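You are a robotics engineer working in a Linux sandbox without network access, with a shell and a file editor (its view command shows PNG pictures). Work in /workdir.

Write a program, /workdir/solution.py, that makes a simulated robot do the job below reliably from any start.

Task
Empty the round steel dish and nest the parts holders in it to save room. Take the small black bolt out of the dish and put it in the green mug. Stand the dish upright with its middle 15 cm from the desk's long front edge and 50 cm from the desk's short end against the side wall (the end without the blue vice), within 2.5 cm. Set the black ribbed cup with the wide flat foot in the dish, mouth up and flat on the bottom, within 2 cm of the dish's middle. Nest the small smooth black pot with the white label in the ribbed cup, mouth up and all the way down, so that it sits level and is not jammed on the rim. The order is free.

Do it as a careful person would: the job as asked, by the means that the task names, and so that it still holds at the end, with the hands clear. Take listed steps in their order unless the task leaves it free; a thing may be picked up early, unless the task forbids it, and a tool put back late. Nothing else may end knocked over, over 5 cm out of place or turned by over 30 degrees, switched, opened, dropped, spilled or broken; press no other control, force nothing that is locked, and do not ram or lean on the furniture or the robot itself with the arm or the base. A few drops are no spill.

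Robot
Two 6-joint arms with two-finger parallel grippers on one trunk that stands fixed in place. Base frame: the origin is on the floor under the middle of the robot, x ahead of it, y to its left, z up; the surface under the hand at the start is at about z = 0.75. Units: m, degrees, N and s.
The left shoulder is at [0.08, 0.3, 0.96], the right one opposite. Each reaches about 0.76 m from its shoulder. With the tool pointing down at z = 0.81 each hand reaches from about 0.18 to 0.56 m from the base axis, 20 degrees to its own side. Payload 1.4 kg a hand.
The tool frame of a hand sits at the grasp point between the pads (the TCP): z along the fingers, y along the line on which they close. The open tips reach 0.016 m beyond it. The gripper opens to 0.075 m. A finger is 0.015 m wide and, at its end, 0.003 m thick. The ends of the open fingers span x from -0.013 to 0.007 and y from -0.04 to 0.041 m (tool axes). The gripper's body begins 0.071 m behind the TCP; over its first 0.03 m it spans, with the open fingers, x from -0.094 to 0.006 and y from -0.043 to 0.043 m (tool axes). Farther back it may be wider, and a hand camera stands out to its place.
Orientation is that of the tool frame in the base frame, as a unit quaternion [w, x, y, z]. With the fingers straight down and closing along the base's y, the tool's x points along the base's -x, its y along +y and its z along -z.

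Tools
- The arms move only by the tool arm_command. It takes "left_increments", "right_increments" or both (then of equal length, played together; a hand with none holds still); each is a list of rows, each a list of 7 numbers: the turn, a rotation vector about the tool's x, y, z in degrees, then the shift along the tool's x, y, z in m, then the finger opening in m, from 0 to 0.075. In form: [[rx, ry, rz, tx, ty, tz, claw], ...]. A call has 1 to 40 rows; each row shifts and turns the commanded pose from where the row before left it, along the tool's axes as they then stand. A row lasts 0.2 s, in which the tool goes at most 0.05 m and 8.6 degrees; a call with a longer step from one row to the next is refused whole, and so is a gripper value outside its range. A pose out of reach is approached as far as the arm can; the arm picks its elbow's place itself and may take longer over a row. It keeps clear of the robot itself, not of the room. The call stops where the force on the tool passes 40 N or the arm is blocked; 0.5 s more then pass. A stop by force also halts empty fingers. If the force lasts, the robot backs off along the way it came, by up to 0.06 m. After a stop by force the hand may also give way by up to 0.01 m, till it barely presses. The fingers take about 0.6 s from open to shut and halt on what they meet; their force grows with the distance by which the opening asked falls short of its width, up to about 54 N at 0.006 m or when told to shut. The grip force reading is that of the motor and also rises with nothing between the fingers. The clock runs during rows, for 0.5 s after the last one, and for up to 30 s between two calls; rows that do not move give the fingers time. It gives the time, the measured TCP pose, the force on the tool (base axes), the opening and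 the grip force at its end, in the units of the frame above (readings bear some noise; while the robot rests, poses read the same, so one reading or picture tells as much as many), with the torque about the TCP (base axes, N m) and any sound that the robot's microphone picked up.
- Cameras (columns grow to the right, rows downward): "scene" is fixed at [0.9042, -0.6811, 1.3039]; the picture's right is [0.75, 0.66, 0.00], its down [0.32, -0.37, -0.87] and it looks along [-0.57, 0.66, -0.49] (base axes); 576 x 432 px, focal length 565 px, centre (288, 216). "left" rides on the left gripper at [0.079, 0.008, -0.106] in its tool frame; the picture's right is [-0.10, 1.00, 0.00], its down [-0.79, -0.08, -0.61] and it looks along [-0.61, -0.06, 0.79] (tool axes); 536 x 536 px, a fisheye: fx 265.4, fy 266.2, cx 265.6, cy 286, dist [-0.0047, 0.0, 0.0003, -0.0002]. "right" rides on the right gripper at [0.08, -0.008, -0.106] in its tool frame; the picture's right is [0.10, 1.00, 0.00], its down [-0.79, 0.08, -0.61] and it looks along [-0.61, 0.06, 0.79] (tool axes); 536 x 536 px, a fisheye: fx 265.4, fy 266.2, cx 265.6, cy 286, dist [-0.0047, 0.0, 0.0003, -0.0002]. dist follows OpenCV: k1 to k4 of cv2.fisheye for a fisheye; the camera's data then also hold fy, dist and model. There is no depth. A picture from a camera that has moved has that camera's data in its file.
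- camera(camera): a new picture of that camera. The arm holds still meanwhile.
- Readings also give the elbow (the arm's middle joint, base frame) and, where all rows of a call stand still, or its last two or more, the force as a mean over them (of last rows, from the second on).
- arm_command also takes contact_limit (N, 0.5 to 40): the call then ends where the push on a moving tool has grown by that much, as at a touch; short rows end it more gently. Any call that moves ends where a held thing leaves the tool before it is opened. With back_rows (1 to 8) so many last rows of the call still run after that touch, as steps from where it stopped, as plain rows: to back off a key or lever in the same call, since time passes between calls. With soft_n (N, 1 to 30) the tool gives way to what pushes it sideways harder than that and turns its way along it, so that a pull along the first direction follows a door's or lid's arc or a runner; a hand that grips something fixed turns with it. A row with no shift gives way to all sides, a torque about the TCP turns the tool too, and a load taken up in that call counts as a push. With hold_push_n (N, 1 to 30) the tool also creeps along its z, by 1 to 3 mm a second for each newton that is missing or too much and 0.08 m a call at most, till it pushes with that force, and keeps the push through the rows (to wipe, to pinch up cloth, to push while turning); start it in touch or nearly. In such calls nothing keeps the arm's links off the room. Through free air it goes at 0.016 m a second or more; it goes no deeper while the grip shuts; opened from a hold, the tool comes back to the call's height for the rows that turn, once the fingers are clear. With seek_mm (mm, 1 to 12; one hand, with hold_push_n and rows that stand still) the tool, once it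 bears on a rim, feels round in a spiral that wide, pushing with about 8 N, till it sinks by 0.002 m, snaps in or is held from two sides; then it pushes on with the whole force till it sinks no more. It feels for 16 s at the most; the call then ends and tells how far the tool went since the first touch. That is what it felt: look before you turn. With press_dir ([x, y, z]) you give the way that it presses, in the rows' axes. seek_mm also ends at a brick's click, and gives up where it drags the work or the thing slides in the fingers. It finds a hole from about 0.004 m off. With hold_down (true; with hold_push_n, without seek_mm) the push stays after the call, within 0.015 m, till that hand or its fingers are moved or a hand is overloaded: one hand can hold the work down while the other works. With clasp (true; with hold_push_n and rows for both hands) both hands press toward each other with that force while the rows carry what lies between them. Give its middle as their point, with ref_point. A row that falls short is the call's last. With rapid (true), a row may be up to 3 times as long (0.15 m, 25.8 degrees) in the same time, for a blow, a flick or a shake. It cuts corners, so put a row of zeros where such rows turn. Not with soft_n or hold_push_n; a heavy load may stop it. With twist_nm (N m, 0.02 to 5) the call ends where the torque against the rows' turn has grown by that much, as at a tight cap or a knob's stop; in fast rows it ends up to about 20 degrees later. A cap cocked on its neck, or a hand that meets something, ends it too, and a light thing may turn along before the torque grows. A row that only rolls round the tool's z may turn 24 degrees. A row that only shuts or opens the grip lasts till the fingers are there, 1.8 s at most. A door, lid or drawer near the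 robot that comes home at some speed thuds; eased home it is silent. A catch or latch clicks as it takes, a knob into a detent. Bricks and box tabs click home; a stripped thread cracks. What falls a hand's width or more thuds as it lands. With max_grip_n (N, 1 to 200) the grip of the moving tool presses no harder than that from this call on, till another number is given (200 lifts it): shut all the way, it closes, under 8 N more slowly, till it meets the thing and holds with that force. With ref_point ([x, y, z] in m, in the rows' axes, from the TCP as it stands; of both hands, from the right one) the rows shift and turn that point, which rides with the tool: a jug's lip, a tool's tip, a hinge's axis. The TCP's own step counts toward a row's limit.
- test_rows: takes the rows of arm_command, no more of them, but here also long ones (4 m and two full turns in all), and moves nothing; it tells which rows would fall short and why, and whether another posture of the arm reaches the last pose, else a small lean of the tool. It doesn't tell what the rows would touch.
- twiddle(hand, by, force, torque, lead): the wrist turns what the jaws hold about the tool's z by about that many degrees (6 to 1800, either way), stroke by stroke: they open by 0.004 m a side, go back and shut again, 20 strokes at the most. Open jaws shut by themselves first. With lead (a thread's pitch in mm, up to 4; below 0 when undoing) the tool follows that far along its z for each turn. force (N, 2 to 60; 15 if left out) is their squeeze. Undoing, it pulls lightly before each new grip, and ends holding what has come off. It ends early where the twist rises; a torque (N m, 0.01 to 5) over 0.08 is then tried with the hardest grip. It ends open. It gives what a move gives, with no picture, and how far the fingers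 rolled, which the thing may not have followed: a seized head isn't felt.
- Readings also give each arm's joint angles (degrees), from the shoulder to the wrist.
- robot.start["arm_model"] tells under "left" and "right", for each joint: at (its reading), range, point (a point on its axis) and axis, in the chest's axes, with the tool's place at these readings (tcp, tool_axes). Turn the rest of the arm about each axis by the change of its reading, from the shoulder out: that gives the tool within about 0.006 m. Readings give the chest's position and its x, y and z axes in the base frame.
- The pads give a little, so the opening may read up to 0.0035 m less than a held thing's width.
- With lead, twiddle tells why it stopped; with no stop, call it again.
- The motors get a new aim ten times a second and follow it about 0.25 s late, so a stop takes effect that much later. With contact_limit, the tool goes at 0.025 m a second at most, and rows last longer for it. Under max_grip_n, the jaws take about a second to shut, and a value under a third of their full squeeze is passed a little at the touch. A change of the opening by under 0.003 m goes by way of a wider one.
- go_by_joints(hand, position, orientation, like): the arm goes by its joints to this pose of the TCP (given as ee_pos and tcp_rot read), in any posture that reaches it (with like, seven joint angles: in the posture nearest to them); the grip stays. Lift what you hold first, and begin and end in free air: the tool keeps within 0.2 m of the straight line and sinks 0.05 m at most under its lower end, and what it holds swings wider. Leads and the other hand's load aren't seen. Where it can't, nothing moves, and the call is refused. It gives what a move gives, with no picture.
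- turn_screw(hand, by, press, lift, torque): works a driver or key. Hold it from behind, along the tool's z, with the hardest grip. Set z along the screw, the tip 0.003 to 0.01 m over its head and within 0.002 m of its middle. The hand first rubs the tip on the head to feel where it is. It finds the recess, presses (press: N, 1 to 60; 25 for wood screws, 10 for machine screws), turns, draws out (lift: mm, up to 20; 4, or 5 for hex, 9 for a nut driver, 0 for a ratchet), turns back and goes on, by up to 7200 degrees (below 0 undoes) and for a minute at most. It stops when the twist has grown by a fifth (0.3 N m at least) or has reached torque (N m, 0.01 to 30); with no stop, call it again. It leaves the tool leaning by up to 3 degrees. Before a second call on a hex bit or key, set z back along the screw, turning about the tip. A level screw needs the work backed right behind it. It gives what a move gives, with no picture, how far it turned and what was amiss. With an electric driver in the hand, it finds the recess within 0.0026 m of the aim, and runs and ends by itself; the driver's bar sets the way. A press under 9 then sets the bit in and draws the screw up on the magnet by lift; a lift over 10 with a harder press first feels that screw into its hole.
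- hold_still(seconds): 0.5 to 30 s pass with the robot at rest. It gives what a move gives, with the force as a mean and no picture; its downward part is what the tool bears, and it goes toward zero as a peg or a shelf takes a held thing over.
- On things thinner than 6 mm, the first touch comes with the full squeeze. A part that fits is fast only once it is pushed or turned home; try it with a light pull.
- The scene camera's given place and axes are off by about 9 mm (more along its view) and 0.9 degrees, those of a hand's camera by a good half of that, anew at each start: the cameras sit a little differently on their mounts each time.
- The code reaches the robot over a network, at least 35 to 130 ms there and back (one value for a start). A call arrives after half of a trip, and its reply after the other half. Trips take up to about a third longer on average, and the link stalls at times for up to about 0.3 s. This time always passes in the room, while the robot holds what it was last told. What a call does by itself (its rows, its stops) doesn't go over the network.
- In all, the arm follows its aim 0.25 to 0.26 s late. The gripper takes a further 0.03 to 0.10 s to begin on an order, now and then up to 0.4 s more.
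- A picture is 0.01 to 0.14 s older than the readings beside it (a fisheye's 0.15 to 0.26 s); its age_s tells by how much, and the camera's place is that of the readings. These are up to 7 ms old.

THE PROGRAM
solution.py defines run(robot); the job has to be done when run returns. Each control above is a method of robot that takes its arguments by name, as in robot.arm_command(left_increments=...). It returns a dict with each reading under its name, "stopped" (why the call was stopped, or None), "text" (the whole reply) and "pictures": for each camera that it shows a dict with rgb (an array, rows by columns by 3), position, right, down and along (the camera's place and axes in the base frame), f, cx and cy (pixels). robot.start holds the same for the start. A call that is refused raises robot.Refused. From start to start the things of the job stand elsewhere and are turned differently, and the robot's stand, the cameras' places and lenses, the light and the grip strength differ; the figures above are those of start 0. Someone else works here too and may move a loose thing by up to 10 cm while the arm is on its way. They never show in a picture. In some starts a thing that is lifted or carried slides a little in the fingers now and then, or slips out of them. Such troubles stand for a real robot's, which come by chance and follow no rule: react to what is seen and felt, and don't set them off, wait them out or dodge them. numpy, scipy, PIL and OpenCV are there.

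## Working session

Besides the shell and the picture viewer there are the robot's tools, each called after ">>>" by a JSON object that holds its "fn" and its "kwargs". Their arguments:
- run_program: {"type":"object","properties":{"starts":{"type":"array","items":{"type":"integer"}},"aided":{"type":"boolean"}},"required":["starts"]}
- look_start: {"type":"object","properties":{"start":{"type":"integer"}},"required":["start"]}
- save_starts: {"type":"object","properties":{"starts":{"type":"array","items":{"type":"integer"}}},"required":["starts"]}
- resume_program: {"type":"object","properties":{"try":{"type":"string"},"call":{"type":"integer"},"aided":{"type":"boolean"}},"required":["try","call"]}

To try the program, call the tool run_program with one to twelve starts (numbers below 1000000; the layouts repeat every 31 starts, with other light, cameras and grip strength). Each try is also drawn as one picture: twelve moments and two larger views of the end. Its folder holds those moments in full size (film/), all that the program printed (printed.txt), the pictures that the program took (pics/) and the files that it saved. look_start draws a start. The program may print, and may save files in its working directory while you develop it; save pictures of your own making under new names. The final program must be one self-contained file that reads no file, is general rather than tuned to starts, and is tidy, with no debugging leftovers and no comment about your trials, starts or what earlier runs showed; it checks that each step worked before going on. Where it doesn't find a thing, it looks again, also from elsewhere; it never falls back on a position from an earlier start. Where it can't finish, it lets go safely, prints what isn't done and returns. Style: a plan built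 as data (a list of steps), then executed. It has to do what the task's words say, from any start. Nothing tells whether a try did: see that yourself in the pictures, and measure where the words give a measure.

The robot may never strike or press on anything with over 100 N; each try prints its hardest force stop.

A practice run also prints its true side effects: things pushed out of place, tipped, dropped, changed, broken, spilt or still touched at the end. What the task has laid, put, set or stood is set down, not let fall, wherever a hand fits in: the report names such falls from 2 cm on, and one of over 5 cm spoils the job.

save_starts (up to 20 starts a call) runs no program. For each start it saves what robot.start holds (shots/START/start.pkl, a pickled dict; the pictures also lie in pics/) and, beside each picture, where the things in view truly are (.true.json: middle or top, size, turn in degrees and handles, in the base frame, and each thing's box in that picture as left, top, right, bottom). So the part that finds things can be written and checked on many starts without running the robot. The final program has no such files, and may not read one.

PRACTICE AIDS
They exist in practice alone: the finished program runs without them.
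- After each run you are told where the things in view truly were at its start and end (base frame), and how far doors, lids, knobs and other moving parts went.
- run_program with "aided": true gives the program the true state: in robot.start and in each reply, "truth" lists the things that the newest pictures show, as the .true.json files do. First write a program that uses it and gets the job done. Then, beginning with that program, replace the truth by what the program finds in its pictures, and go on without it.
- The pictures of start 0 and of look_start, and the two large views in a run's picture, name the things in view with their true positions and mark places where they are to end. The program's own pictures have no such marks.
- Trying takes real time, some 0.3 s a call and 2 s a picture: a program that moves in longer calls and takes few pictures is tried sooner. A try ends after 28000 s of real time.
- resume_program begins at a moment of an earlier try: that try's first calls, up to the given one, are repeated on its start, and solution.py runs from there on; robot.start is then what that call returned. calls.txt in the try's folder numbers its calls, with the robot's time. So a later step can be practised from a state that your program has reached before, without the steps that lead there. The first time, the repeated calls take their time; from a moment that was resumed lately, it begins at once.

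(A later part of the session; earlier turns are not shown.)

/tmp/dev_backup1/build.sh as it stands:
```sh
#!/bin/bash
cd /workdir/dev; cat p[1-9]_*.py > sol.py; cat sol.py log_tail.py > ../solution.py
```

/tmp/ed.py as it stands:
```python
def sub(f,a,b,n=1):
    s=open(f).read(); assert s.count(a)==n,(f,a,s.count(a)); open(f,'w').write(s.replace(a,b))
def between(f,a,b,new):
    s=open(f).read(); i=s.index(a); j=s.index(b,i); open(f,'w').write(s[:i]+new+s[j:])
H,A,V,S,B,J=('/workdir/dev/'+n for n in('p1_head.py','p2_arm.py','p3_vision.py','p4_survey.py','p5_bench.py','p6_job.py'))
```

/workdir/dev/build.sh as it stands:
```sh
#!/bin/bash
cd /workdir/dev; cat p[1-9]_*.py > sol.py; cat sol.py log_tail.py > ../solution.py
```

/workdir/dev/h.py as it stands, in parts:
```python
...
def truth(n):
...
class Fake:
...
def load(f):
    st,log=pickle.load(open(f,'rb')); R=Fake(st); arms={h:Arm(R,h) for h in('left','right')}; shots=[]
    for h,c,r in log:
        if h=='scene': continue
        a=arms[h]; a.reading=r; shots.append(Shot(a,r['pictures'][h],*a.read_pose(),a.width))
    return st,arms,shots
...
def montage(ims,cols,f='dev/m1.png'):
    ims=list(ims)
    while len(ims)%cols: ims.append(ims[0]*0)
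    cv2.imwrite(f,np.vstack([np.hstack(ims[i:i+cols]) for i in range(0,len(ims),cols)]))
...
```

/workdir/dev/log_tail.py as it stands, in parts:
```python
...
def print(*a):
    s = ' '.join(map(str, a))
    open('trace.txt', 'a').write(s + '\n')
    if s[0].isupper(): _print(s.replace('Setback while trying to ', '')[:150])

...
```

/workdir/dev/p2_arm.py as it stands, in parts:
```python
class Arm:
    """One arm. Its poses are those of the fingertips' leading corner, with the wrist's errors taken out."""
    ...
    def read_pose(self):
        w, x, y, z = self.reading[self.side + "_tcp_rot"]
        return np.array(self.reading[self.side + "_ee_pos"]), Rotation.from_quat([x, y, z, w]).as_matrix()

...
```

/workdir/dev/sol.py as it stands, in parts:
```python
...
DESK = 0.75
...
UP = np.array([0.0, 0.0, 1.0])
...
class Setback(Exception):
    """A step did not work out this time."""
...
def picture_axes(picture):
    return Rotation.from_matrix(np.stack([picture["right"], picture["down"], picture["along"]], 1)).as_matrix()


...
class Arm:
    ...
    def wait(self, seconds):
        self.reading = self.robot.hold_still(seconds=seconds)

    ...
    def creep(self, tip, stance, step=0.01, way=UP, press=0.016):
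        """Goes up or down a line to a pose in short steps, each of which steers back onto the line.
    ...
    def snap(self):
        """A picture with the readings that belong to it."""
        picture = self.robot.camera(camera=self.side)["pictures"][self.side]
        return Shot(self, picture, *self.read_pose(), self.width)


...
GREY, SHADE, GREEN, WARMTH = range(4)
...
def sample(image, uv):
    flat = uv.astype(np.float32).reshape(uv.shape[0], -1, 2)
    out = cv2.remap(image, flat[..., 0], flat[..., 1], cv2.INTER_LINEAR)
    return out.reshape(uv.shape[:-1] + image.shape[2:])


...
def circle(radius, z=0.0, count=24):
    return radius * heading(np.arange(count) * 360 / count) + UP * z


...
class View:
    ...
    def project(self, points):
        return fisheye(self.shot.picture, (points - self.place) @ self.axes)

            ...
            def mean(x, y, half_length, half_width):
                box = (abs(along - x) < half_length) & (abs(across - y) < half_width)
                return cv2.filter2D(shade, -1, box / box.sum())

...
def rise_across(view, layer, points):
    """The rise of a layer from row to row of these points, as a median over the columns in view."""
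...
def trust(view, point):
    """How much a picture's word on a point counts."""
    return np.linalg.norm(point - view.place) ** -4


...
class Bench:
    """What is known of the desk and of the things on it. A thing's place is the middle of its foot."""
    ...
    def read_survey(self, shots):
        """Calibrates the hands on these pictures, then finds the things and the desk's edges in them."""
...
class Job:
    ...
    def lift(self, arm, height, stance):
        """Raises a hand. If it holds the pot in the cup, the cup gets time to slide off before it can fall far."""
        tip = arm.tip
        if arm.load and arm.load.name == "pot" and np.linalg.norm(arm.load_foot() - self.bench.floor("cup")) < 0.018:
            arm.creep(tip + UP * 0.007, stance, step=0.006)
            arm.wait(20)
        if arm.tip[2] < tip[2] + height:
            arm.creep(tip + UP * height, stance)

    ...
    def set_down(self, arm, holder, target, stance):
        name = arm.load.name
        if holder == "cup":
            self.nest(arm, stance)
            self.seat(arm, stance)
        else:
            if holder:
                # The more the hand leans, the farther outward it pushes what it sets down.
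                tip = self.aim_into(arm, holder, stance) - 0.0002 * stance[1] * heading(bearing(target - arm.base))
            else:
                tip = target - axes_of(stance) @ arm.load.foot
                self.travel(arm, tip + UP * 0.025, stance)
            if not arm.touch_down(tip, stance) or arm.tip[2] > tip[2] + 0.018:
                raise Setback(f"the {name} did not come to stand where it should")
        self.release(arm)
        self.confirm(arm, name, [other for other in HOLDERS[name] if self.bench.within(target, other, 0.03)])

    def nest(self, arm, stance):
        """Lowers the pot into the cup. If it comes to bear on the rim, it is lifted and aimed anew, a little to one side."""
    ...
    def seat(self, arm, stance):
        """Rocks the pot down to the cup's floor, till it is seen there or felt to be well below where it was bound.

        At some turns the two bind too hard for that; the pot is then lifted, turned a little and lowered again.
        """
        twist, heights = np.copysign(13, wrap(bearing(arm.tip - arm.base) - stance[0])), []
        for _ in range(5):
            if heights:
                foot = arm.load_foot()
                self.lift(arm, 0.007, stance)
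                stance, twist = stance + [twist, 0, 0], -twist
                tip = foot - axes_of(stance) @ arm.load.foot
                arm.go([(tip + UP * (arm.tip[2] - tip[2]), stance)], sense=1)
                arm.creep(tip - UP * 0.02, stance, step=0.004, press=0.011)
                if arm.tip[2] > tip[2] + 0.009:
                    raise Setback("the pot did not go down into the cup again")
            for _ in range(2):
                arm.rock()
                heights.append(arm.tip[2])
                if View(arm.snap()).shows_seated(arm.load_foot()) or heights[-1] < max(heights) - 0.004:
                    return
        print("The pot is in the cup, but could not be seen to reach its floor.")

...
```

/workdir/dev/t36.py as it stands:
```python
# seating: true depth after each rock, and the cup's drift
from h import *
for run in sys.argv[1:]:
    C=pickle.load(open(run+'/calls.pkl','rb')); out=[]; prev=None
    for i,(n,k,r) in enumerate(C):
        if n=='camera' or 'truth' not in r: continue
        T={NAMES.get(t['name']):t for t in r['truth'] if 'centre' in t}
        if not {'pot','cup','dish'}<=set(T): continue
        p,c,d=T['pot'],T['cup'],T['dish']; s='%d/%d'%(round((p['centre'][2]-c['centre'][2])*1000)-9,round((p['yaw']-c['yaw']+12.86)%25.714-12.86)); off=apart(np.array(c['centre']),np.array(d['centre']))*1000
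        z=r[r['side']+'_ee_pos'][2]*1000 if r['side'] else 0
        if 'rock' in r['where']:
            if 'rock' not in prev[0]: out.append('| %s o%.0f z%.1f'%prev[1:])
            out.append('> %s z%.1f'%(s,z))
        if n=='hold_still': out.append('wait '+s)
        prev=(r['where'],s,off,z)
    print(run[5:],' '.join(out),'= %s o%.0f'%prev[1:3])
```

```bash
cd /workdir && cat > dev/t38.py <<'E'
# is the arm still moving when a picture is taken?
from h import *
rows=[]
for run in sys.argv[1:]:
    st,log=pickle.load(open(run+'/log.pkl','rb')); C=pickle.load(open(run+'/calls.pkl','rb'))
    for i,(h,c,r) in enumerate(log):
        a=Arm(Fake(st),h); 
        j=c-1
        while C[j][0]=='camera' or 'time' not in C[j][2]: j-=1
        a.reading=C[j][2]; tcp,ax=a.read_pose(); p=r['pictures'][h]
        d=np.linalg.norm(tcp+ax@a.camera_place-p['position'])*1000; ang=np.degrees(Rotation.from_matrix((ax@a.camera_axes).T@picture_axes(p)).magnitude())
        rows.append((d,ang,p.get('age_s',0),run[-10:],i,'/'.join(C[j][2]['where'].split('/')[-2:])))
rows.sort(reverse=True)
for r in rows[:14]: print('%.1f mm %.2f deg age %.2f'%r[:3],*r[3:])
print(len(rows),np.percentile([r[0] for r in rows],[50,80,90,95,99]))
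print([r for r in rows if r[3].endswith('65') and r[4] in(7,8,9,17,18)])
print(C[c][2].keys(), C[c][2].get('text'))
E
python3 dev/t38.py runs/030_start*
```

```text
3.6 mm 0.49 deg age 0.21 30_start65 17 approach/travel
2.5 mm 0.11 deg age 0.22 30_start44 8 approach/travel
2.1 mm 0.07 deg age 0.24 30_start44 9 approach/creep
2.0 mm 0.07 deg age 0.19 30_start65 8 travel/settle
2.0 mm 0.13 deg age 0.22 30_start44 13 travel/settle
1.8 mm 0.16 deg age 0.25 30_start29 9 approach/creep
1.7 mm 0.13 deg age 0.22 30_start65 24 travel/settle
1.7 mm 0.17 deg age 0.23 30_start29 8 travel/settle
1.6 mm 0.09 deg age 0.20 30_start27 9 approach/creep
1.5 mm 0.09 deg age 0.16 30_start32 9 approach/creep
1.4 mm 0.15 deg age 0.21 30_start44 14 travel/settle
1.4 mm 0.08 deg age 0.21 30_start27 8 travel/settle
1.4 mm 0.08 deg age 0.20 30_start65 9 approach/creep
1.4 mm 0.11 deg age 0.18 30_start32 8 approach/travel
222 [0.6 0.9 1.2 1.4 2.1]
[(np.float64(3.580490570642236), np.float64(0.4928020555932792), 0.207, '30_start65', 17, 'approach/travel'), (np.float64(2.006500039143454), np.float64(0.0655539051906121), 0.188, '30_start65', 8, 'travel/settle'), (np.float64(1.3833171715645773), np.float64(0.07530355794938724), 0.199, '30_start65', 9, 'approach/creep'), (np.float64(1.1424851132655156), np.float64(0.07927666889537384), 0.216, '30_start65', 18, 'approach/creep'), (np.float64(0.2580930786524243), np.float64(0.09161245206637585), 0.191, '30_start65', 7, 'travel/settle')]
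dict_keys(['stopped', 'text', 'taken', 'truth', 'where', 'side', 'cal', 'load']) taken
```

```bash
cd /workdir && cp dev/sol.py dev/good_030.py && python3 - <<'E'
exec(open('/tmp/ed.py').read())
sub(A,'''        """A picture with the readings that belong to it."""
''','''        """A picture with the readings that belong to it, once the arm has stopped swinging."""
        self.wait(0.7)
''')
sub(J,'''            arm.creep(tip + UP * 0.007, stance, step=0.006)
''','''            arm.creep(tip + UP * 0.0055, stance, step=0.005)
''')
sub(J,'''                self.lift(arm, 0.007, stance)
''','''                self.lift(arm, 0.004, stance)
''')
sub(J,'''                    raise Setback("the pot did not go down into the cup again")
''','''                    self.nest(arm, stance)
''')
E
bash dev/build.sh; cat dev/ev.py
```

```text
# summary of aided runs: end errors and unexplained moves
from h import *
for run in sys.argv[1:]:
    n=int(run.split('start')[1]); G=truth(n); st,log=pickle.load(open(run+'/log.pkl','rb')); last={}; ev=[]
    for i,(h,c,r) in enumerate(log):
        for t in r.get('truth',[]):
            k=NAMES.get(t['name'])
            if k in('bolt','mug','dish','cup','pot'):
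                p=np.array(t['centre'])
                if k in last and apart(p,last[k][0])>0.012 and not (r['load'] and r['load'][0]==k) and not any(w in r['where'] for w in('set_down','drop_in')) and not (k=='bolt' and i<15 and p[2]<.762):
                    ev.append(f"{i}:{k} {np.round((p-last[k][0])*1000).astype(int).tolist()} t{t['tilt']}")
                last[k]=(p,t['tilt'])
    d=last['dish'][0]-G['goal']; f=lambda v:np.round([v@G['inward']*1000,v@np.cross(UP,G['inward'])*1000]).astype(int).tolist()
    sp=f(log[-1][2]['spot']-G['goal']) if 'spot' in log[-1][2] else None
    print(run[5:],'dish',f(d),'spot',sp,'cup %.0f'%(apart(last['cup'][0],last['dish'][0])*1000),'pot %.0f z%.0f t%d'%(apart(last['cup'][0],last['pot'][0])*1000,(last['pot'][0][2]-.781)*1000,last['pot'][1]),'bolt %.0f z%.0f'%(apart(last['bolt'][0],last['mug'][0])*1000,last['bolt'][0][2]*1000),'|','; '.join(ev))
```

>>> {"fn": "run_program", "kwargs": {"starts": [27,65,32,29,60,35], "aided": true}}

```text
start 27: the program ran to its end; ended at 376 s after 301 calls; force stops 0; side effects: none; picture: runs/031_start27/film.png
truly, at the start (base frame, m): short five-millimetre bolt middle [0.56, -0.041, 0.767], turned -90.0 degrees; mug middle [0.51, -0.272, 0.797], turned -155.0 degrees; steel parts dish middle [0.56, -0.03, 0.771], turned -90.0 degrees; desk front strip top [0.545, -0.5, 0.75], turned -90.0 degrees; ribbed end cap middle [0.537, 0.385, 0.762], turned -100.0 degrees; small black pot middle [0.448, 0.292, 0.767], turned 4.0 degrees; cross screwdriver middle [0.715, -0.45, 0.765], turned -82.0 degrees
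truly, at the end (base frame, m): mug middle [0.51, -0.272, 0.797], turned -155.0 degrees; steel parts dish middle [0.567, 0.148, 0.771], turned -72.0 degrees; desk front strip top [0.545, -0.5, 0.75], turned -90.0 degrees; ribbed end cap middle [0.57, 0.146, 0.776], turned -131.0 degrees; small black pot middle [0.57, 0.146, 0.785], turned -2.0 degrees
truly, parts that move: controller power button slides from 0 (shut) to 2 (open) mm: -0 at the start, -0 to -0 on the way, -0 at the end
nest the pot in the cup: the pot is not where it was
All done.

start 65: the program ran to its end; ended at 323 s after 297 calls; force stops 0; side effects: none; picture: runs/031_start65/film.png
truly, at the start (base frame, m): short five-millimetre bolt middle [0.56, -0.041, 0.767], turned -90.0 degrees; mug middle [0.476, -0.192, 0.797], turned 126.0 degrees; steel parts dish middle [0.56, -0.03, 0.771], turned -90.0 degrees; desk front strip top [0.545, -0.5, 0.75], turned -90.0 degrees; ribbed end cap middle [0.599, 0.308, 0.762], turned -113.0 degrees; small black pot middle [0.476, 0.397, 0.767], turned 121.0 degrees; cross screwdriver middle [0.715, -0.45, 0.765], turned -82.0 degrees; yellow bolt middle [0.715, -0.59, 0.768], turned -78.0 degrees; yellow nut middle [0.715, -0.59, 0.764], turned -78.0 degrees
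truly, at the end (base frame, m): mug middle [0.476, -0.193, 0.797], turned 126.0 degrees; steel parts dish middle [0.572, 0.153, 0.771], turned -71.0 degrees; desk front strip top [0.545, -0.5, 0.75], turned -90.0 degrees; ribbed end cap middle [0.572, 0.152, 0.776], turned -142.0 degrees; small black pot middle [0.572, 0.152, 0.785], turned 89.0 degrees
truly, parts that move: controller power button slides from 0 (shut) to 2 (open) mm: -0 at the start, -0 to -0 on the way, -0 at the end
nest the pot in the cup: the pot is not where it was
All done.

start 32: the program ran to its end; ended at 347 s after 294 calls; force stops 0; side effects: none; picture: runs/031_start32/film.png
truly, at the start (base frame, m): short five-millimetre bolt middle [0.51, -0.091, 0.767], turned -90.0 degrees; mug middle [0.521, -0.288, 0.797], turned -106.0 degrees; steel parts dish middle [0.51, -0.08, 0.771], turned -90.0 degrees; desk front strip top [0.495, -0.55, 0.75], turned -90.0 degrees; ribbed end cap middle [0.566, 0.252, 0.762], turned 51.0 degrees; small black pot middle [0.435, 0.286, 0.767], turned 64.0 degrees; medium eight-millimetre bolt middle [0.658, 0.223, 0.755], turned -80.0 degrees; cross screwdriver middle [0.665, -0.5, 0.765], turned -82.0 degrees; long eight-millimetre bolt middle [0.651, 0.513, 0.755], turned -100.0 degrees; short eight-millimetre bolt middle [0.716, 0.499, 0.755], turned -60.0 degrees; vented controller lid middle [0.709, -0.072, 0.784], turned -61.0 degrees; black controller box middle [0.716, -0.069, 0.766], turned -69.0 degrees; yellow bolt middle [0.665, -0.64, 0.768], turned -78.0 degrees; yellow nut middle [0.665, -0.64, 0.764], turned -78.0 degrees
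truly, at the end (base frame, m): mug middle [0.521, -0.288, 0.797], turned -106.0 degrees; steel parts dish middle [0.523, 0.097, 0.771], turned -75.0 degrees; desk front strip top [0.495, -0.55, 0.75], turned -90.0 degrees; ribbed end cap middle [0.526, 0.096, 0.776], turned 31.0 degrees; small black pot middle [0.526, 0.096, 0.785], turned 31.0 degrees
truly, parts that move: controller power button slides from 0 (shut) to 2 (open) mm: -0 at the start, -0 to -0 on the way, -0 at the end
All done.

start 29: the program ran to its end; ended at 347 s after 277 calls; force stops 0; side effects: none; picture: runs/031_start29/film.png
truly, at the start (base frame, m): short five-millimetre bolt middle [0.46, -0.041, 0.767], turned -90.0 degrees; mug middle [0.4, -0.264, 0.797], turned -74.0 degrees; steel parts dish middle [0.46, -0.03, 0.771], turned -90.0 degrees; desk front strip top [0.445, -0.5, 0.75], turned -90.0 degrees; ribbed end cap middle [0.391, 0.402, 0.762], turned -31.0 degrees; small black pot middle [0.414, 0.308, 0.767], turned -81.0 degrees; cross screwdriver middle [0.615, -0.45, 0.765], turned -82.0 degrees; yellow bolt middle [0.615, -0.59, 0.768], turned -78.0 degrees; yellow nut middle [0.615, -0.59, 0.764], turned -78.0 degrees; vented controller lid middle [0.659, -0.022, 0.784], turned -61.0 degrees; black controller box middle [0.666, -0.019, 0.766], turned -69.0 degrees; medium spanner middle [0.73, -0.52, 0.754], turned -28.0 degrees; big silver bolt middle [0.65, -0.65, 0.771], turned -78.0 degrees; big silver nut middle [0.65, -0.65, 0.765], turned -78.0 degrees; medium eight-millimetre bolt middle [0.608, 0.273, 0.755], turned -80.0 degrees
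truly, at the end (base frame, m): mug middle [0.4, -0.264, 0.797], turned -74.0 degrees; steel parts dish middle [0.475, 0.156, 0.771], turned -67.0 degrees; desk front strip top [0.445, -0.5, 0.75], turned -90.0 degrees; ribbed end cap middle [0.478, 0.155, 0.776], turned -61.0 degrees; small black pot middle [0.478, 0.155, 0.785], turned -86.0 degrees; medium eight-millimetre bolt middle [0.608, 0.273, 0.755], turned -80.0 degrees; cross screwdriver middle [0.615, -0.45, 0.765], turned -82.0 degrees
truly, parts that move: controller power button slides from 0 (shut) to 2 (open) mm: -0 at the start, -0 to -0 on the way, -0 at the end
All done.

start 60: the program ran to its end; ended at 353 s after 310 calls; force stops 0; side effects: none; picture: runs/031_start60/film.png
truly, at the start (base frame, m): short five-millimetre bolt middle [0.46, -0.041, 0.767], turned -90.0 degrees; mug middle [0.4, -0.264, 0.797], turned -74.0 degrees; steel parts dish middle [0.46, -0.03, 0.771], turned -90.0 degrees; desk front strip top [0.445, -0.5, 0.75], turned -90.0 degrees; ribbed end cap middle [0.391, 0.402, 0.762], turned -31.0 degrees; small black pot middle [0.414, 0.308, 0.767], turned -81.0 degrees; cross screwdriver middle [0.615, -0.45, 0.765], turned -82.0 degrees; yellow bolt middle [0.615, -0.59, 0.768], turned -78.0 degrees; yellow nut middle [0.615, -0.59, 0.764], turned -78.0 degrees; vented controller lid middle [0.659, -0.022, 0.784], turned -61.0 degrees; black controller box middle [0.666, -0.019, 0.766], turned -69.0 degrees; medium spanner middle [0.73, -0.52, 0.754], turned -28.0 degrees; big silver bolt middle [0.65, -0.65, 0.771], turned -78.0 degrees; big silver nut middle [0.65, -0.65, 0.765], turned -78.0 degrees
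truly, at the end (base frame, m): mug middle [0.399, -0.264, 0.797], turned -73.0 degrees; steel parts dish middle [0.476, 0.151, 0.771], turned -68.0 degrees; desk front strip top [0.445, -0.5, 0.75], turned -90.0 degrees; ribbed end cap middle [0.473, 0.153, 0.776], turned -73.0 degrees; small black pot middle [0.473, 0.153, 0.785], turned -98.0 degrees; medium eight-millimetre bolt middle [0.608, 0.273, 0.755], turned -80.0 degrees; cross screwdriver middle [0.615, -0.45, 0.765], turned -82.0 degrees
truly, parts that move: controller power button slides from 0 (shut) to 2 (open) mm: -0 at the start, -0 to -0 on the way, -0 at the end
stand the dish on its spot: the left arm was stopped: stopped in row 10 (left hand): the held thing left the tool; the commanded pose is now the measu
All done.

start 35: the program ran to its end; ended at 538 s after 398 calls; force stops 0; side effects: none; picture: runs/031_start35/film.png
truly, at the start (base frame, m): short five-millimetre bolt middle [0.261, -0.39, 0.767], turned -135.0 degrees; mug middle [0.038, -0.511, 0.797], turned 95.0 degrees; steel parts dish middle [0.269, -0.382, 0.771], turned -135.0 degrees; ribbed end cap middle [0.651, -0.089, 0.762], turned 102.0 degrees; small black pot middle [0.535, -0.028, 0.767], turned 178.0 degrees; controller power button middle [0.416, -0.472, 0.768], slid to -0.0 (shut 0.0, open 0.002); medium eight-millimetre bolt middle [0.587, -0.273, 0.755], turned -125.0 degrees; vented controller lid middle [0.415, -0.517, 0.784], turned -106.0 degrees; black controller box middle [0.422, -0.52, 0.766], turned -114.0 degrees; long six-millimetre bolt middle [0.607, -0.448, 0.754], turned 65.0 degrees; black controller box cord middle [0.668, -0.417, 0.764]; short six-millimetre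 bolt middle [0.63, -0.486, 0.754], turned 15.0 degrees; six-millimetre nut middle [0.668, -0.477, 0.752], turned -118.0 degrees; controller plug middle [0.826, -0.402, 0.88], turned -135.0 degrees
truly, at the end (base frame, m): mug middle [0.038, -0.511, 0.797], turned 96.0 degrees; steel parts dish middle [0.28, -0.393, 0.771], turned -131.0 degrees; ribbed end cap middle [0.651, -0.089, 0.762], turned 102.0 degrees; small black pot middle [0.535, -0.028, 0.767], turned 178.0 degrees; vented controller lid middle [0.415, -0.517, 0.784], turned -106.0 degrees; black controller box middle [0.422, -0.52, 0.766], turned -114.0 degrees; medium eight-millimetre bolt middle [0.587, -0.273, 0.755], turned -125.0 degrees; long six-millimetre bolt middle [0.607, -0.448, 0.754], turned 65.0 degrees; short six-millimetre bolt middle [0.63, -0.486, 0.754], turned 15.0 degrees
truly, parts that move: controller power button slides from 0 (shut) to 2 (open) mm: -0 at the start, -0 to -0 on the way, -0 at the end
survey the desk: the cup was not seen
set the ribbed cup in the dish: no hand can move the cup from where it is
set the ribbed cup in the dish: no hand can move the cup from where it is
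set the ribbed cup in the dish: no hand can move the cup from where it is
set the ribbed cup in the dish: no hand can move the cup from where it is
set the ribbed cup in the dish: no hand can move the cup from where it is
set the ribbed cup in the dish: no hand can move the cup from where it is
set the ribbed cup in the dish: no hand can move the cup from where it is
set the ribbed cup in the dish: no hand can move the cup from where it is
Not done: set the ribbed cup in the dish
Not done: nest the pot in the cup
```

```bash
cd /workdir && python3 dev/ev.py runs/031_start*; python3 dev/t36.py runs/031_start*; python3 - <<'E'
import sys; sys.path.insert(0,'dev')
from h import *
st,log=pickle.load(open('runs/031_start35/log.pkl','rb'))
for i,(h,c,r) in enumerate(log[:24]):
    print(i,h[0],'/'.join(r['where'].split('/')[-3:]),{k:(v*1000).round().astype(int).tolist() for k,v in r['things'].items()},r['spot']*1000, np.degrees(r['cal'][0]))
print(truth(35))
E
cat dev/t13.py; ls -d runs/*start35 runs/*start4 runs/*start66 runs/*start10 runs/*start41
```

```text
031_start27 dish [-3, -2] spot [-1, -1] cup 4 pot 0 z4 t0 bolt 15 z760 | 23:pot [34, 60, 0] t0
031_start29 dish [5, 6] spot [1, 7] cup 3 pot 0 z4 t0 bolt 18 z760 | 
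031_start32 dish [3, -3] spot [-4, -3] cup 3 pot 0 z4 t0 bolt 11 z760 | 
031_start35 dish [6, -180] spot [-1, -181] cup 480 pot 131 z-14 t0 bolt 14 z760 | 
031_start60 dish [6, 1] spot [0, -1] cup 4 pot 0 z4 t0 bolt 19 z760 | 16:dish [18, 87, 0] t0
031_start65 dish [2, 3] spot [3, 3] cup 1 pot 0 z4 t0 bolt 11 z760 | 23:pot [89, 21, 0] t0
031_start27 wait -4/1 wait -4/1 wait -4/1 wait -4/1 wait -4/1 wait -4/1 wait -4/1 wait -4/1 wait -4/1 wait -4/1 wait -4/1 wait -4/1 wait -4/1 wait -4/1 wait -4/1 wait -4/1 wait -4/1 wait -4/1 wait -4/1 wait -21/1 wait -69/5 wait -18/5 wait -18/5 wait -18/6 wait -18/6 wait -18/6 wait -1/6 wait 50/12 | 5/12 o1 z814.4 > 5/12 z815.4 wait 5/12 | 5/12 o3 z815.3 > 5/12 z815.4 wait 6/12 wait 12/-13 | 0/0 o2 z809.4 > 0/0 z809.2 wait 0/0 wait 0/0 wait 0/0 wait 0/0 = 0/0 o4
031_start29 wait -4/1 wait -4/1 wait -4/1 wait -4/1 wait -4/1 wait -4/1 wait -4/1 wait -4/1 wait -4/1 wait -4/1 wait -4/1 wait -4/1 wait -4/1 wait -4/1 wait -4/1 wait -4/1 wait -4/1 wait -4/1 wait -4/1 wait -21/1 wait -67/6 wait -18/6 wait -18/6 wait -18/6 wait 1/7 wait 52/12 | 5/12 o4 z809.9 > 5/12 z810.4 wait 5/12 | 5/12 o1 z810.3 > 5/12 z810.0 wait 5/12 wait 10/11 | 1/0 o1 z805.5 > 1/0 z805.8 wait 1/1 wait 0/1 wait 0/1 wait 0/1 = 0/1 o3
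031_start32 wait -4/-13 wait -4/-13 wait -4/-13 wait -4/-13 wait -4/-13 wait -4/-13 wait -4/-13 wait -4/-13 wait -4/-13 wait -4/-13 wait -4/-13 wait -4/-13 wait -4/-13 wait -4/-13 wait -4/-13 wait -4/-13 wait -4/-13 wait -4/-13 wait -4/-13 wait -22/-13 wait -73/7 wait -18/7 wait -18/7 wait -18/7 wait 1/7 wait 50/-13 | 5/-13 o2 z815.7 > 5/-13 z815.2 wait 5/-13 | 5/-13 o1 z815.3 > 5/-13 z815.0 wait 5/-13 wait 11/-12 | 0/0 o2 z810.2 > 0/0 z810.7 wait 0/0 wait 0/0 wait 0/0 wait 0/0 = 0/0 o3
031_start35 wait -4/-1 wait -4/-1 wait -4/-1 wait -4/-1 wait -4/-1 wait -4/-1 wait -4/-1 wait -4/-1 wait -4/-1 wait -4/-1 wait -4/-1 wait -4/-1 wait -4/-1 wait -4/-1 wait -4/-1 wait -4/-1 wait -4/-1 wait -4/-1 wait -4/-1 wait -4/-1 wait -4/-1 wait -4/-1 wait -4/-1 wait -4/-1 wait -4/-1 wait -4/-1 wait -4/-1 wait -4/-1 wait -4/-1 wait -4/-1 wait -4/-1 wait -4/-1 wait -4/-1 wait -4/-1 wait -4/-1 wait -4/-1 wait -4/-1 wait -4/-1 wait -4/-1 wait -4/-1 wait -4/-1 wait -4/-1 wait -4/-1 wait -4/-1 wait -4/-1 wait -4/-1 wait -4/-1 wait -4/-1 wait -4/-1 wait -4/-1 wait -4/-1 wait -4/-1 wait -4/-1 wait -4/-1 wait -4/-1 wait -4/-1 wait -4/-1 wait -4/-1 wait -4/-1 wait -4/-1 wait -4/-1 wait -4/-1 wait -4/-1 wait -4/-1 wait -4/-1 wait -4/-1 wait -4/-1 wait -4/-1 wait -4/-1 wait -4/-1 wait -4/-1 wait -4/-1 wait -4/-1 wait -4/-1 wait -4/-1 wait -4/-1 wait -4/-1 wait -4/-1 wait -4/-1 wait -4/-1 wait -4/-1 wait -4/-1 = -4/-1 o480
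031_start60 wait -4/1 wait -4/1 wait -4/1 wait -4/1 wait -4/1 wait -4/1 wait -4/1 wait -4/1 wait -4/1 wait -4/1 wait -4/1 wait -4/1 wait -4/1 wait -4/1 wait -4/1 wait -4/1 wait -4/1 wait -4/1 wait -4/1 wait -4/1 wait -4/1 wait -4/1 wait -4/1 wait -4/1 wait -4/1 wait -4/1 wait -4/1 wait -4/1 wait -24/-3 wait -70/12 wait -18/12 wait -18/12 wait -18/12 wait 0/13 wait 53/-6 | 3/-5 o4 z809.6 > 0/1 z806.8 wait 0/1 wait 0/1 wait 0/1 wait 0/1 = 0/1 o4
031_start65 wait -4/3 wait -4/3 wait -4/3 wait -4/3 wait -4/3 wait -4/3 wait -4/3 wait -4/3 wait -4/3 wait -4/3 wait -4/3 wait -4/3 wait -4/3 wait -4/3 wait -4/3 wait -4/3 wait -4/3 wait -4/3 wait -4/3 wait -22/3 wait -66/-3 wait -18/-2 wait -18/-2 wait -18/-3 wait -18/-3 wait -18/-3 wait 0/-3 wait 52/-7 | 4/-6 o0 z805.9 > 0/0 z802.9 wait 0/0 wait 0/0 wait 0/0 wait 0/0 = 0/0 o1
0 l attempt/survey/look_round {} [0. 0. 0.] [0. 0. 0.]
1 l attempt/survey/look_round {} [0. 0. 0.] [0. 0. 0.]
2 l attempt/survey/look_round {} [0. 0. 0.] [0. 0. 0.]
3 r attempt/survey/look_round {} [0. 0. 0.] [0. 0. 0.]
4 r attempt/survey/look_round {} [0. 0. 0.] [0. 0. 0.]
5 r attempt/survey/look_round {} [0. 0. 0.] [0. 0. 0.]
6 r attempt/survey/look_round {} [0. 0. 0.] [0. 0. 0.]
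7 l attempt/survey/look_round {} [0. 0. 0.] [ 0.4  0.4 -1.4]
8 l attempt/survey/look_round {} [0. 0. 0.] [ 0.4  0.4 -1.4]
9 l attempt/survey/look_round {} [0. 0. 0.] [ 0.4  0.4 -1.4]
10 r attempt/survey/look_round {} [0. 0. 0.] [-2.9  3.   1.9]
11 r attempt/survey/look_round {} [0. 0. 0.] [-2.9  3.   1.9]
12 r attempt/survey/look_round {} [0. 0. 0.] [-2.9  3.   1.9]
13 r attempt/survey/look_round {} [0. 0. 0.] [-2.9  3.   1.9]
14 r attempt/find_bolt/look {'mug': [49, -520, 756], 'dish': [272, -378, 749], 'cup': [643, -77, 754], 'pot': [530, -28, 755]} [ 278.  -387.3  750. ] [-2.9  3.1  1.8]
15 r approach/sight/look {'mug': [49, -520, 756], 'dish': [270, -376, 752], 'cup': [643, -77, 754], 'pot': [530, -28, 755], 'bolt': [263, -382, 765]} [ 278.  -387.3  750. ] [-2.9  3.1  1.8]
16 r approach/sight/look {'mug': [49, -520, 756], 'dish': [270, -376, 752], 'cup': [643, -77, 754], 'pot': [530, -28, 755], 'bolt': [263, -386, 765]} [ 278.  -387.3  750. ] [-2.9  3.1  1.8]
17 r approach/sight/look {'mug': [49, -520, 756], 'dish': [270, -376, 752], 'cup': [643, -77, 754], 'pot': [530, -28, 755], 'bolt': [263, -387, 765]} [ 278.  -387.3  750. ] [-2.9  3.1  1.8]
18 r approach/sight/look {'mug': [53, -522, 754], 'dish': [270, -376, 752], 'cup': [643, -77, 754], 'pot': [530, -28, 755], 'bolt': [263, -387, 765]} [ 278.  -387.3  750. ] [-2.9  3.1  1.8]
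19 r play/drop_in_mug/look {'mug': [54, -522, 754], 'dish': [270, -376, 752], 'cup': [643, -77, 754], 'pot': [530, -28, 755]} [ 278.  -387.3  750. ] [-2.9  3.1  1.8]
20 r attempt/find_bolt/look {'mug': [54, -522, 755], 'dish': [270, -376, 752], 'cup': [643, -77, 754], 'pot': [530, -28, 755]} [ 278.  -387.3  750. ] [-2.9  3.1  1.8]
21 r approach/sight/look {'mug': [54, -522, 755], 'dish': [270, -376, 752], 'cup': [643, -77, 754], 'pot': [530, -28, 755], 'bolt': [47, -522, 762]} [ 278.  -387.3  750. ] [-2.9  3.1  1.8]
22 r approach/sight/look {'mug': [54, -522, 755], 'dish': [265, -380, 748], 'cup': [643, -77, 754], 'pot': [530, -28, 755], 'bolt': [47, -522, 762]} [ 278.  -387.3  750. ] [-2.9  3.1  1.8]
23 r set_down/confirm/look {'mug': [54, -522, 755], 'dish': [273, -390, 748], 'cup': [643, -77, 754], 'pot': [530, -28, 755], 'bolt': [47, -522, 762]} [ 275.  -388.9  750. ] [-2.9  3.1  1.8]
{'bolt': array([ 0.3, -0.4,  0.8]), 'mug': array([ 0. , -0.5,  0.8]), 'dish': array([ 0.3, -0.4,  0.8]), 'cup': array([ 0.7, -0.1,  0.8]), 'pot': array([ 0.5, -0. ,  0.8]), 'box': array([ 0.4, -0.5,  0.8]), 'handle': array([-0.1,  1. ,  0. ]), 'inward': array([ 0.7, -0.7, -0. ]), 'goal': array([ 0.4, -0.3,  0.8]), 'boltyaw': -135.0}
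# shows whole pictures with all sightings drawn
from h import *
ims=[]
for a in sys.argv[1:]:
    run,i=a.split(':'); i=int(i); v=views_of('runs/'+run,[i])[i]
    b=Bench(); b.things=dict(v.r['things']); held=[v.load[0]] if v.load else []
    got=dict(b.sightings(v,[k for k in ROUND if k not in held],anywhere='look_round' in v.r['where']))
    im=(255*(v.rgb[:,:,::-1]/255)**.6).astype('u1').copy(); im[v.mask<.5]=im[v.mask<.5]*0.8+np.array([0,0,40])
    for k,f in got.items():
        for q in v.ring_points(SHAPES[k].rings,f,np.eye(3))[1]: cv2.circle(im,tuple(int(round(x)) for x in q),1,{'mug':(255,0,0),'dish':(255,255,0),'cup':(0,255,0),'pot':(0,255,255)}[k],-1)
    print(a,v.r['where'][-30:],{k:(np.round((f-v.T.get(k,0))*1000).astype(int).tolist(),round(float(v.fit_round(k,f).quality),2)) for k,f in got.items()},v.tilt)
    cv2.putText(im,a,(5,20),0,.6,(0,255,255),2); ims.append(im)
montage(ims,3)
runs/003_start4
runs/008_start10
runs/008_start4
runs/012_start4
runs/017_start4
runs/019_start41
runs/020_start35
runs/020_start41
runs/022_start66
runs/031_start35
```

View /workdir/runs/031_start35/film.png

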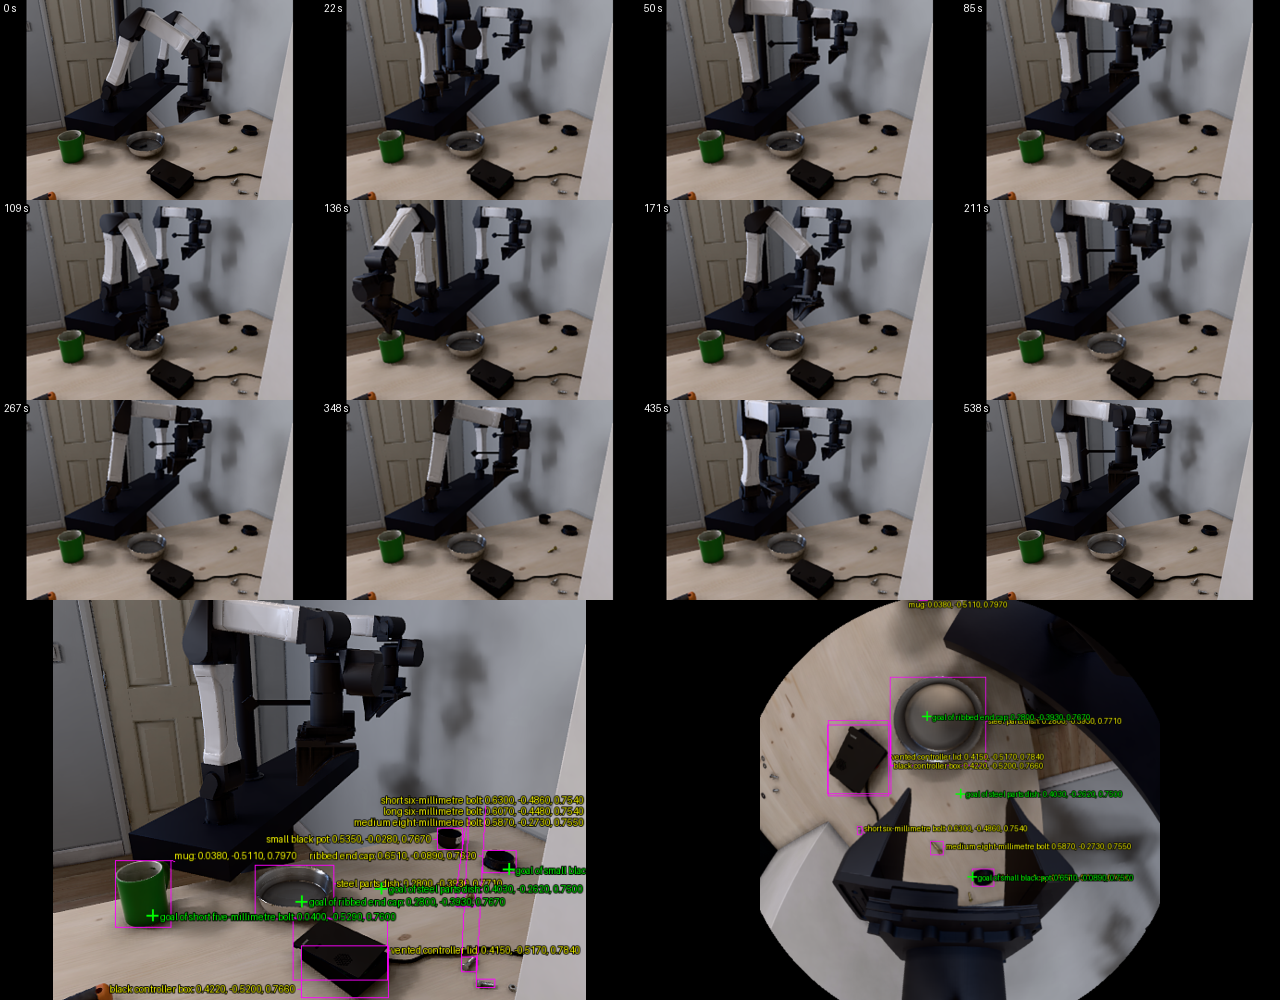

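```bash
cd /workdir && cat > dev/t39.py <<'E'
# wall end per view
from h import *
import sol
run=sys.argv[1]; n=int(run.split('start')[1]); T=truth(n)
st,arms,shots=load(run+'/log.pkl'); _,log=pickle.load(open(run+'/log.pkl','rb'))
shots=[s for s,(h,c,r) in zip(shots,log) if 'survey' in r['where']]
cap={}
we=sol.wall_end
def spy(*a): cap['a']=a; return we(*a)
sol.wall_end=spy
b=Bench(); b.read_survey(shots); views,inward,along,feet,front=cap['a']
true=T['goal']@along+0.5
print('true end',true,'got',b.end,'feet',feet@along,front)
places=(feet@along).max()+np.arange(0.01,0.6,0.001)
points=places[:,None,None]*along+(front+np.arange(0.015,0.25,0.002))[:,None]*inward+UP*DESK
ims=[]
for i,v in enumerate(views):
    fall=-rise_across(v,WARMTH,points); k=fall.argmax()
    free=(sample(v.mask,v.project(points))>0.99).mean(1)
    kt=abs(places-true).argmin()
    print(i,v.shot.arm.side[0],'fall %.1f at %+.3f free %.2f trust %.0f | at true: %.1f free %.2f'%(fall.max(),places[k]-true,free[k],trust(v,points[k].mean(0)),fall[max(kt-12,0):kt+12].max(),free[kt]))
    if fall.max()>3:
        im=(255*(v.rgb[:,:,::-1]/255)**.6).astype('u1').copy(); im[v.mask<.5]=im[v.mask<.5]*0.8+np.array([0,0,40])
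        for kk,c in((k,(0,0,255)),(kt,(0,255,0))):
            for q in v.project(points[kk])[::3]: cv2.circle(im,tuple(int(round(x)) for x in q),1,c,-1)
        cv2.putText(im,str(i),(5,25),0,.8,(0,255,255),2); ims.append(cv2.resize(im,(420,420)))
montage(ims[:12],4)
E
python3 dev/t39.py runs/031_start35; sed -i "s/if n=='hold_still': out/if n=='hold_still' and 'lift' in r['where']: out/" dev/t36.py
```

```text
true end 0.5984217335762549 got 0.4218617597582114 feet [-0.3 -0.1  0.4  0.4] 0.3202138602337651
0 l fall 0.2 at -0.165 free 0.58 trust 8 | at true: -0.0 free 0.00
1 l fall -0.0 at -0.190 free 1.00 trust 6 | at true: -0.0 free 0.14
2 l fall 0.1 at -0.155 free 0.36 trust 6 | at true: -0.0 free 0.00
3 r fall 0.2 at -0.081 free 0.89 trust 6 | at true: -0.0 free 0.00
4 r fall -0.0 at -0.190 free 0.05 trust 6 | at true: -0.0 free 0.00
5 r fall 5.7 at +0.003 free 0.81 trust 3 | at true: 5.7 free 0.81
6 r fall 4.5 at -0.181 free 0.32 trust 6 | at true: -0.0 free 0.00
7 l fall 0.2 at -0.176 free 0.71 trust 12 | at true: -0.0 free 0.00
8 l fall 0.2 at -0.181 free 1.00 trust 9 | at true: -0.0 free 0.00
9 l fall 0.1 at -0.082 free 0.36 trust 7 | at true: -0.0 free 0.06
10 r fall 0.2 at -0.162 free 0.46 trust 11 | at true: -0.0 free 0.00
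11 r fall 1.1 at -0.163 free 0.49 trust 5 | at true: -0.0 free 0.03
12 r fall -0.0 at -0.190 free 0.38 trust 8 | at true: -0.0 free 0.14
13 r fall -0.0 at -0.190 free 0.21 trust 7 | at true: -0.0 free 0.00
```

View /workdir/dev/m1.png

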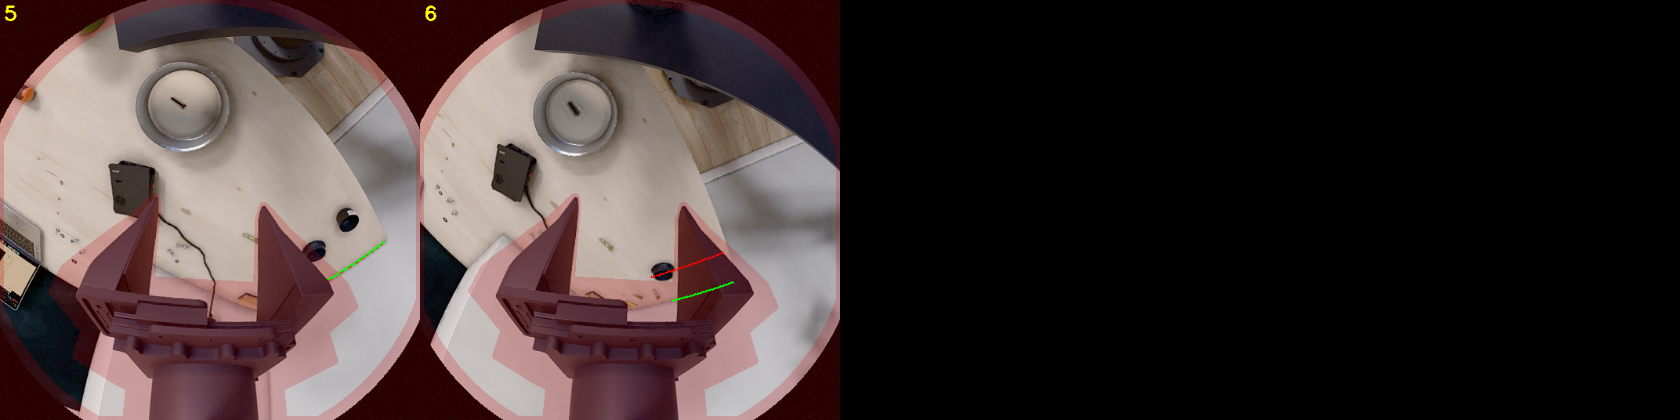

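```bash
cd /workdir && cat > dev/t40.py <<'E'
# cache calibrated survey views' edge profiles for all logged runs
from h import *
import sol,os
out={}
runs=[r for r in sorted(glob.glob('runs/0[123]*_start*')) if os.path.exists(r+'/log.pkl') and int(r[5:8])>=17]
runs=runs[int(sys.argv[1])::2]
for run in runs:
    n=int(run.split('start')[1]); T=truth(n)
    try:
        st,arms,shots=load(run+'/log.pkl'); _,log=pickle.load(open(run+'/log.pkl','rb'))
        shots=[s for s,(h,c,r) in zip(shots,log) if 'survey' in r['where']]
        if not shots: continue
        cap={}
        def spy(*a): cap['a']=a; return 0
        sol.wall_end=spy
        b=Bench(); b.read_survey(shots)
    except Exception as e: print(run,e); continue
    out[run]=dict(cal={h:(a.wrist_error,a.camera_place) for h,a in arms.items()},things=b.things,inward=b.inward,along=b.along,front=b.front,n=n)
pickle.dump(out,open(f'dev/surv{sys.argv[1]}.pkl','wb')); print(len(out))
E
export OMP_NUM_THREADS=1 OPENBLAS_NUM_THREADS=1; (timeout 560 python3 dev/t40.py 0 & timeout 560 python3 dev/t40.py 1; wait)
```

```text
29
29
```

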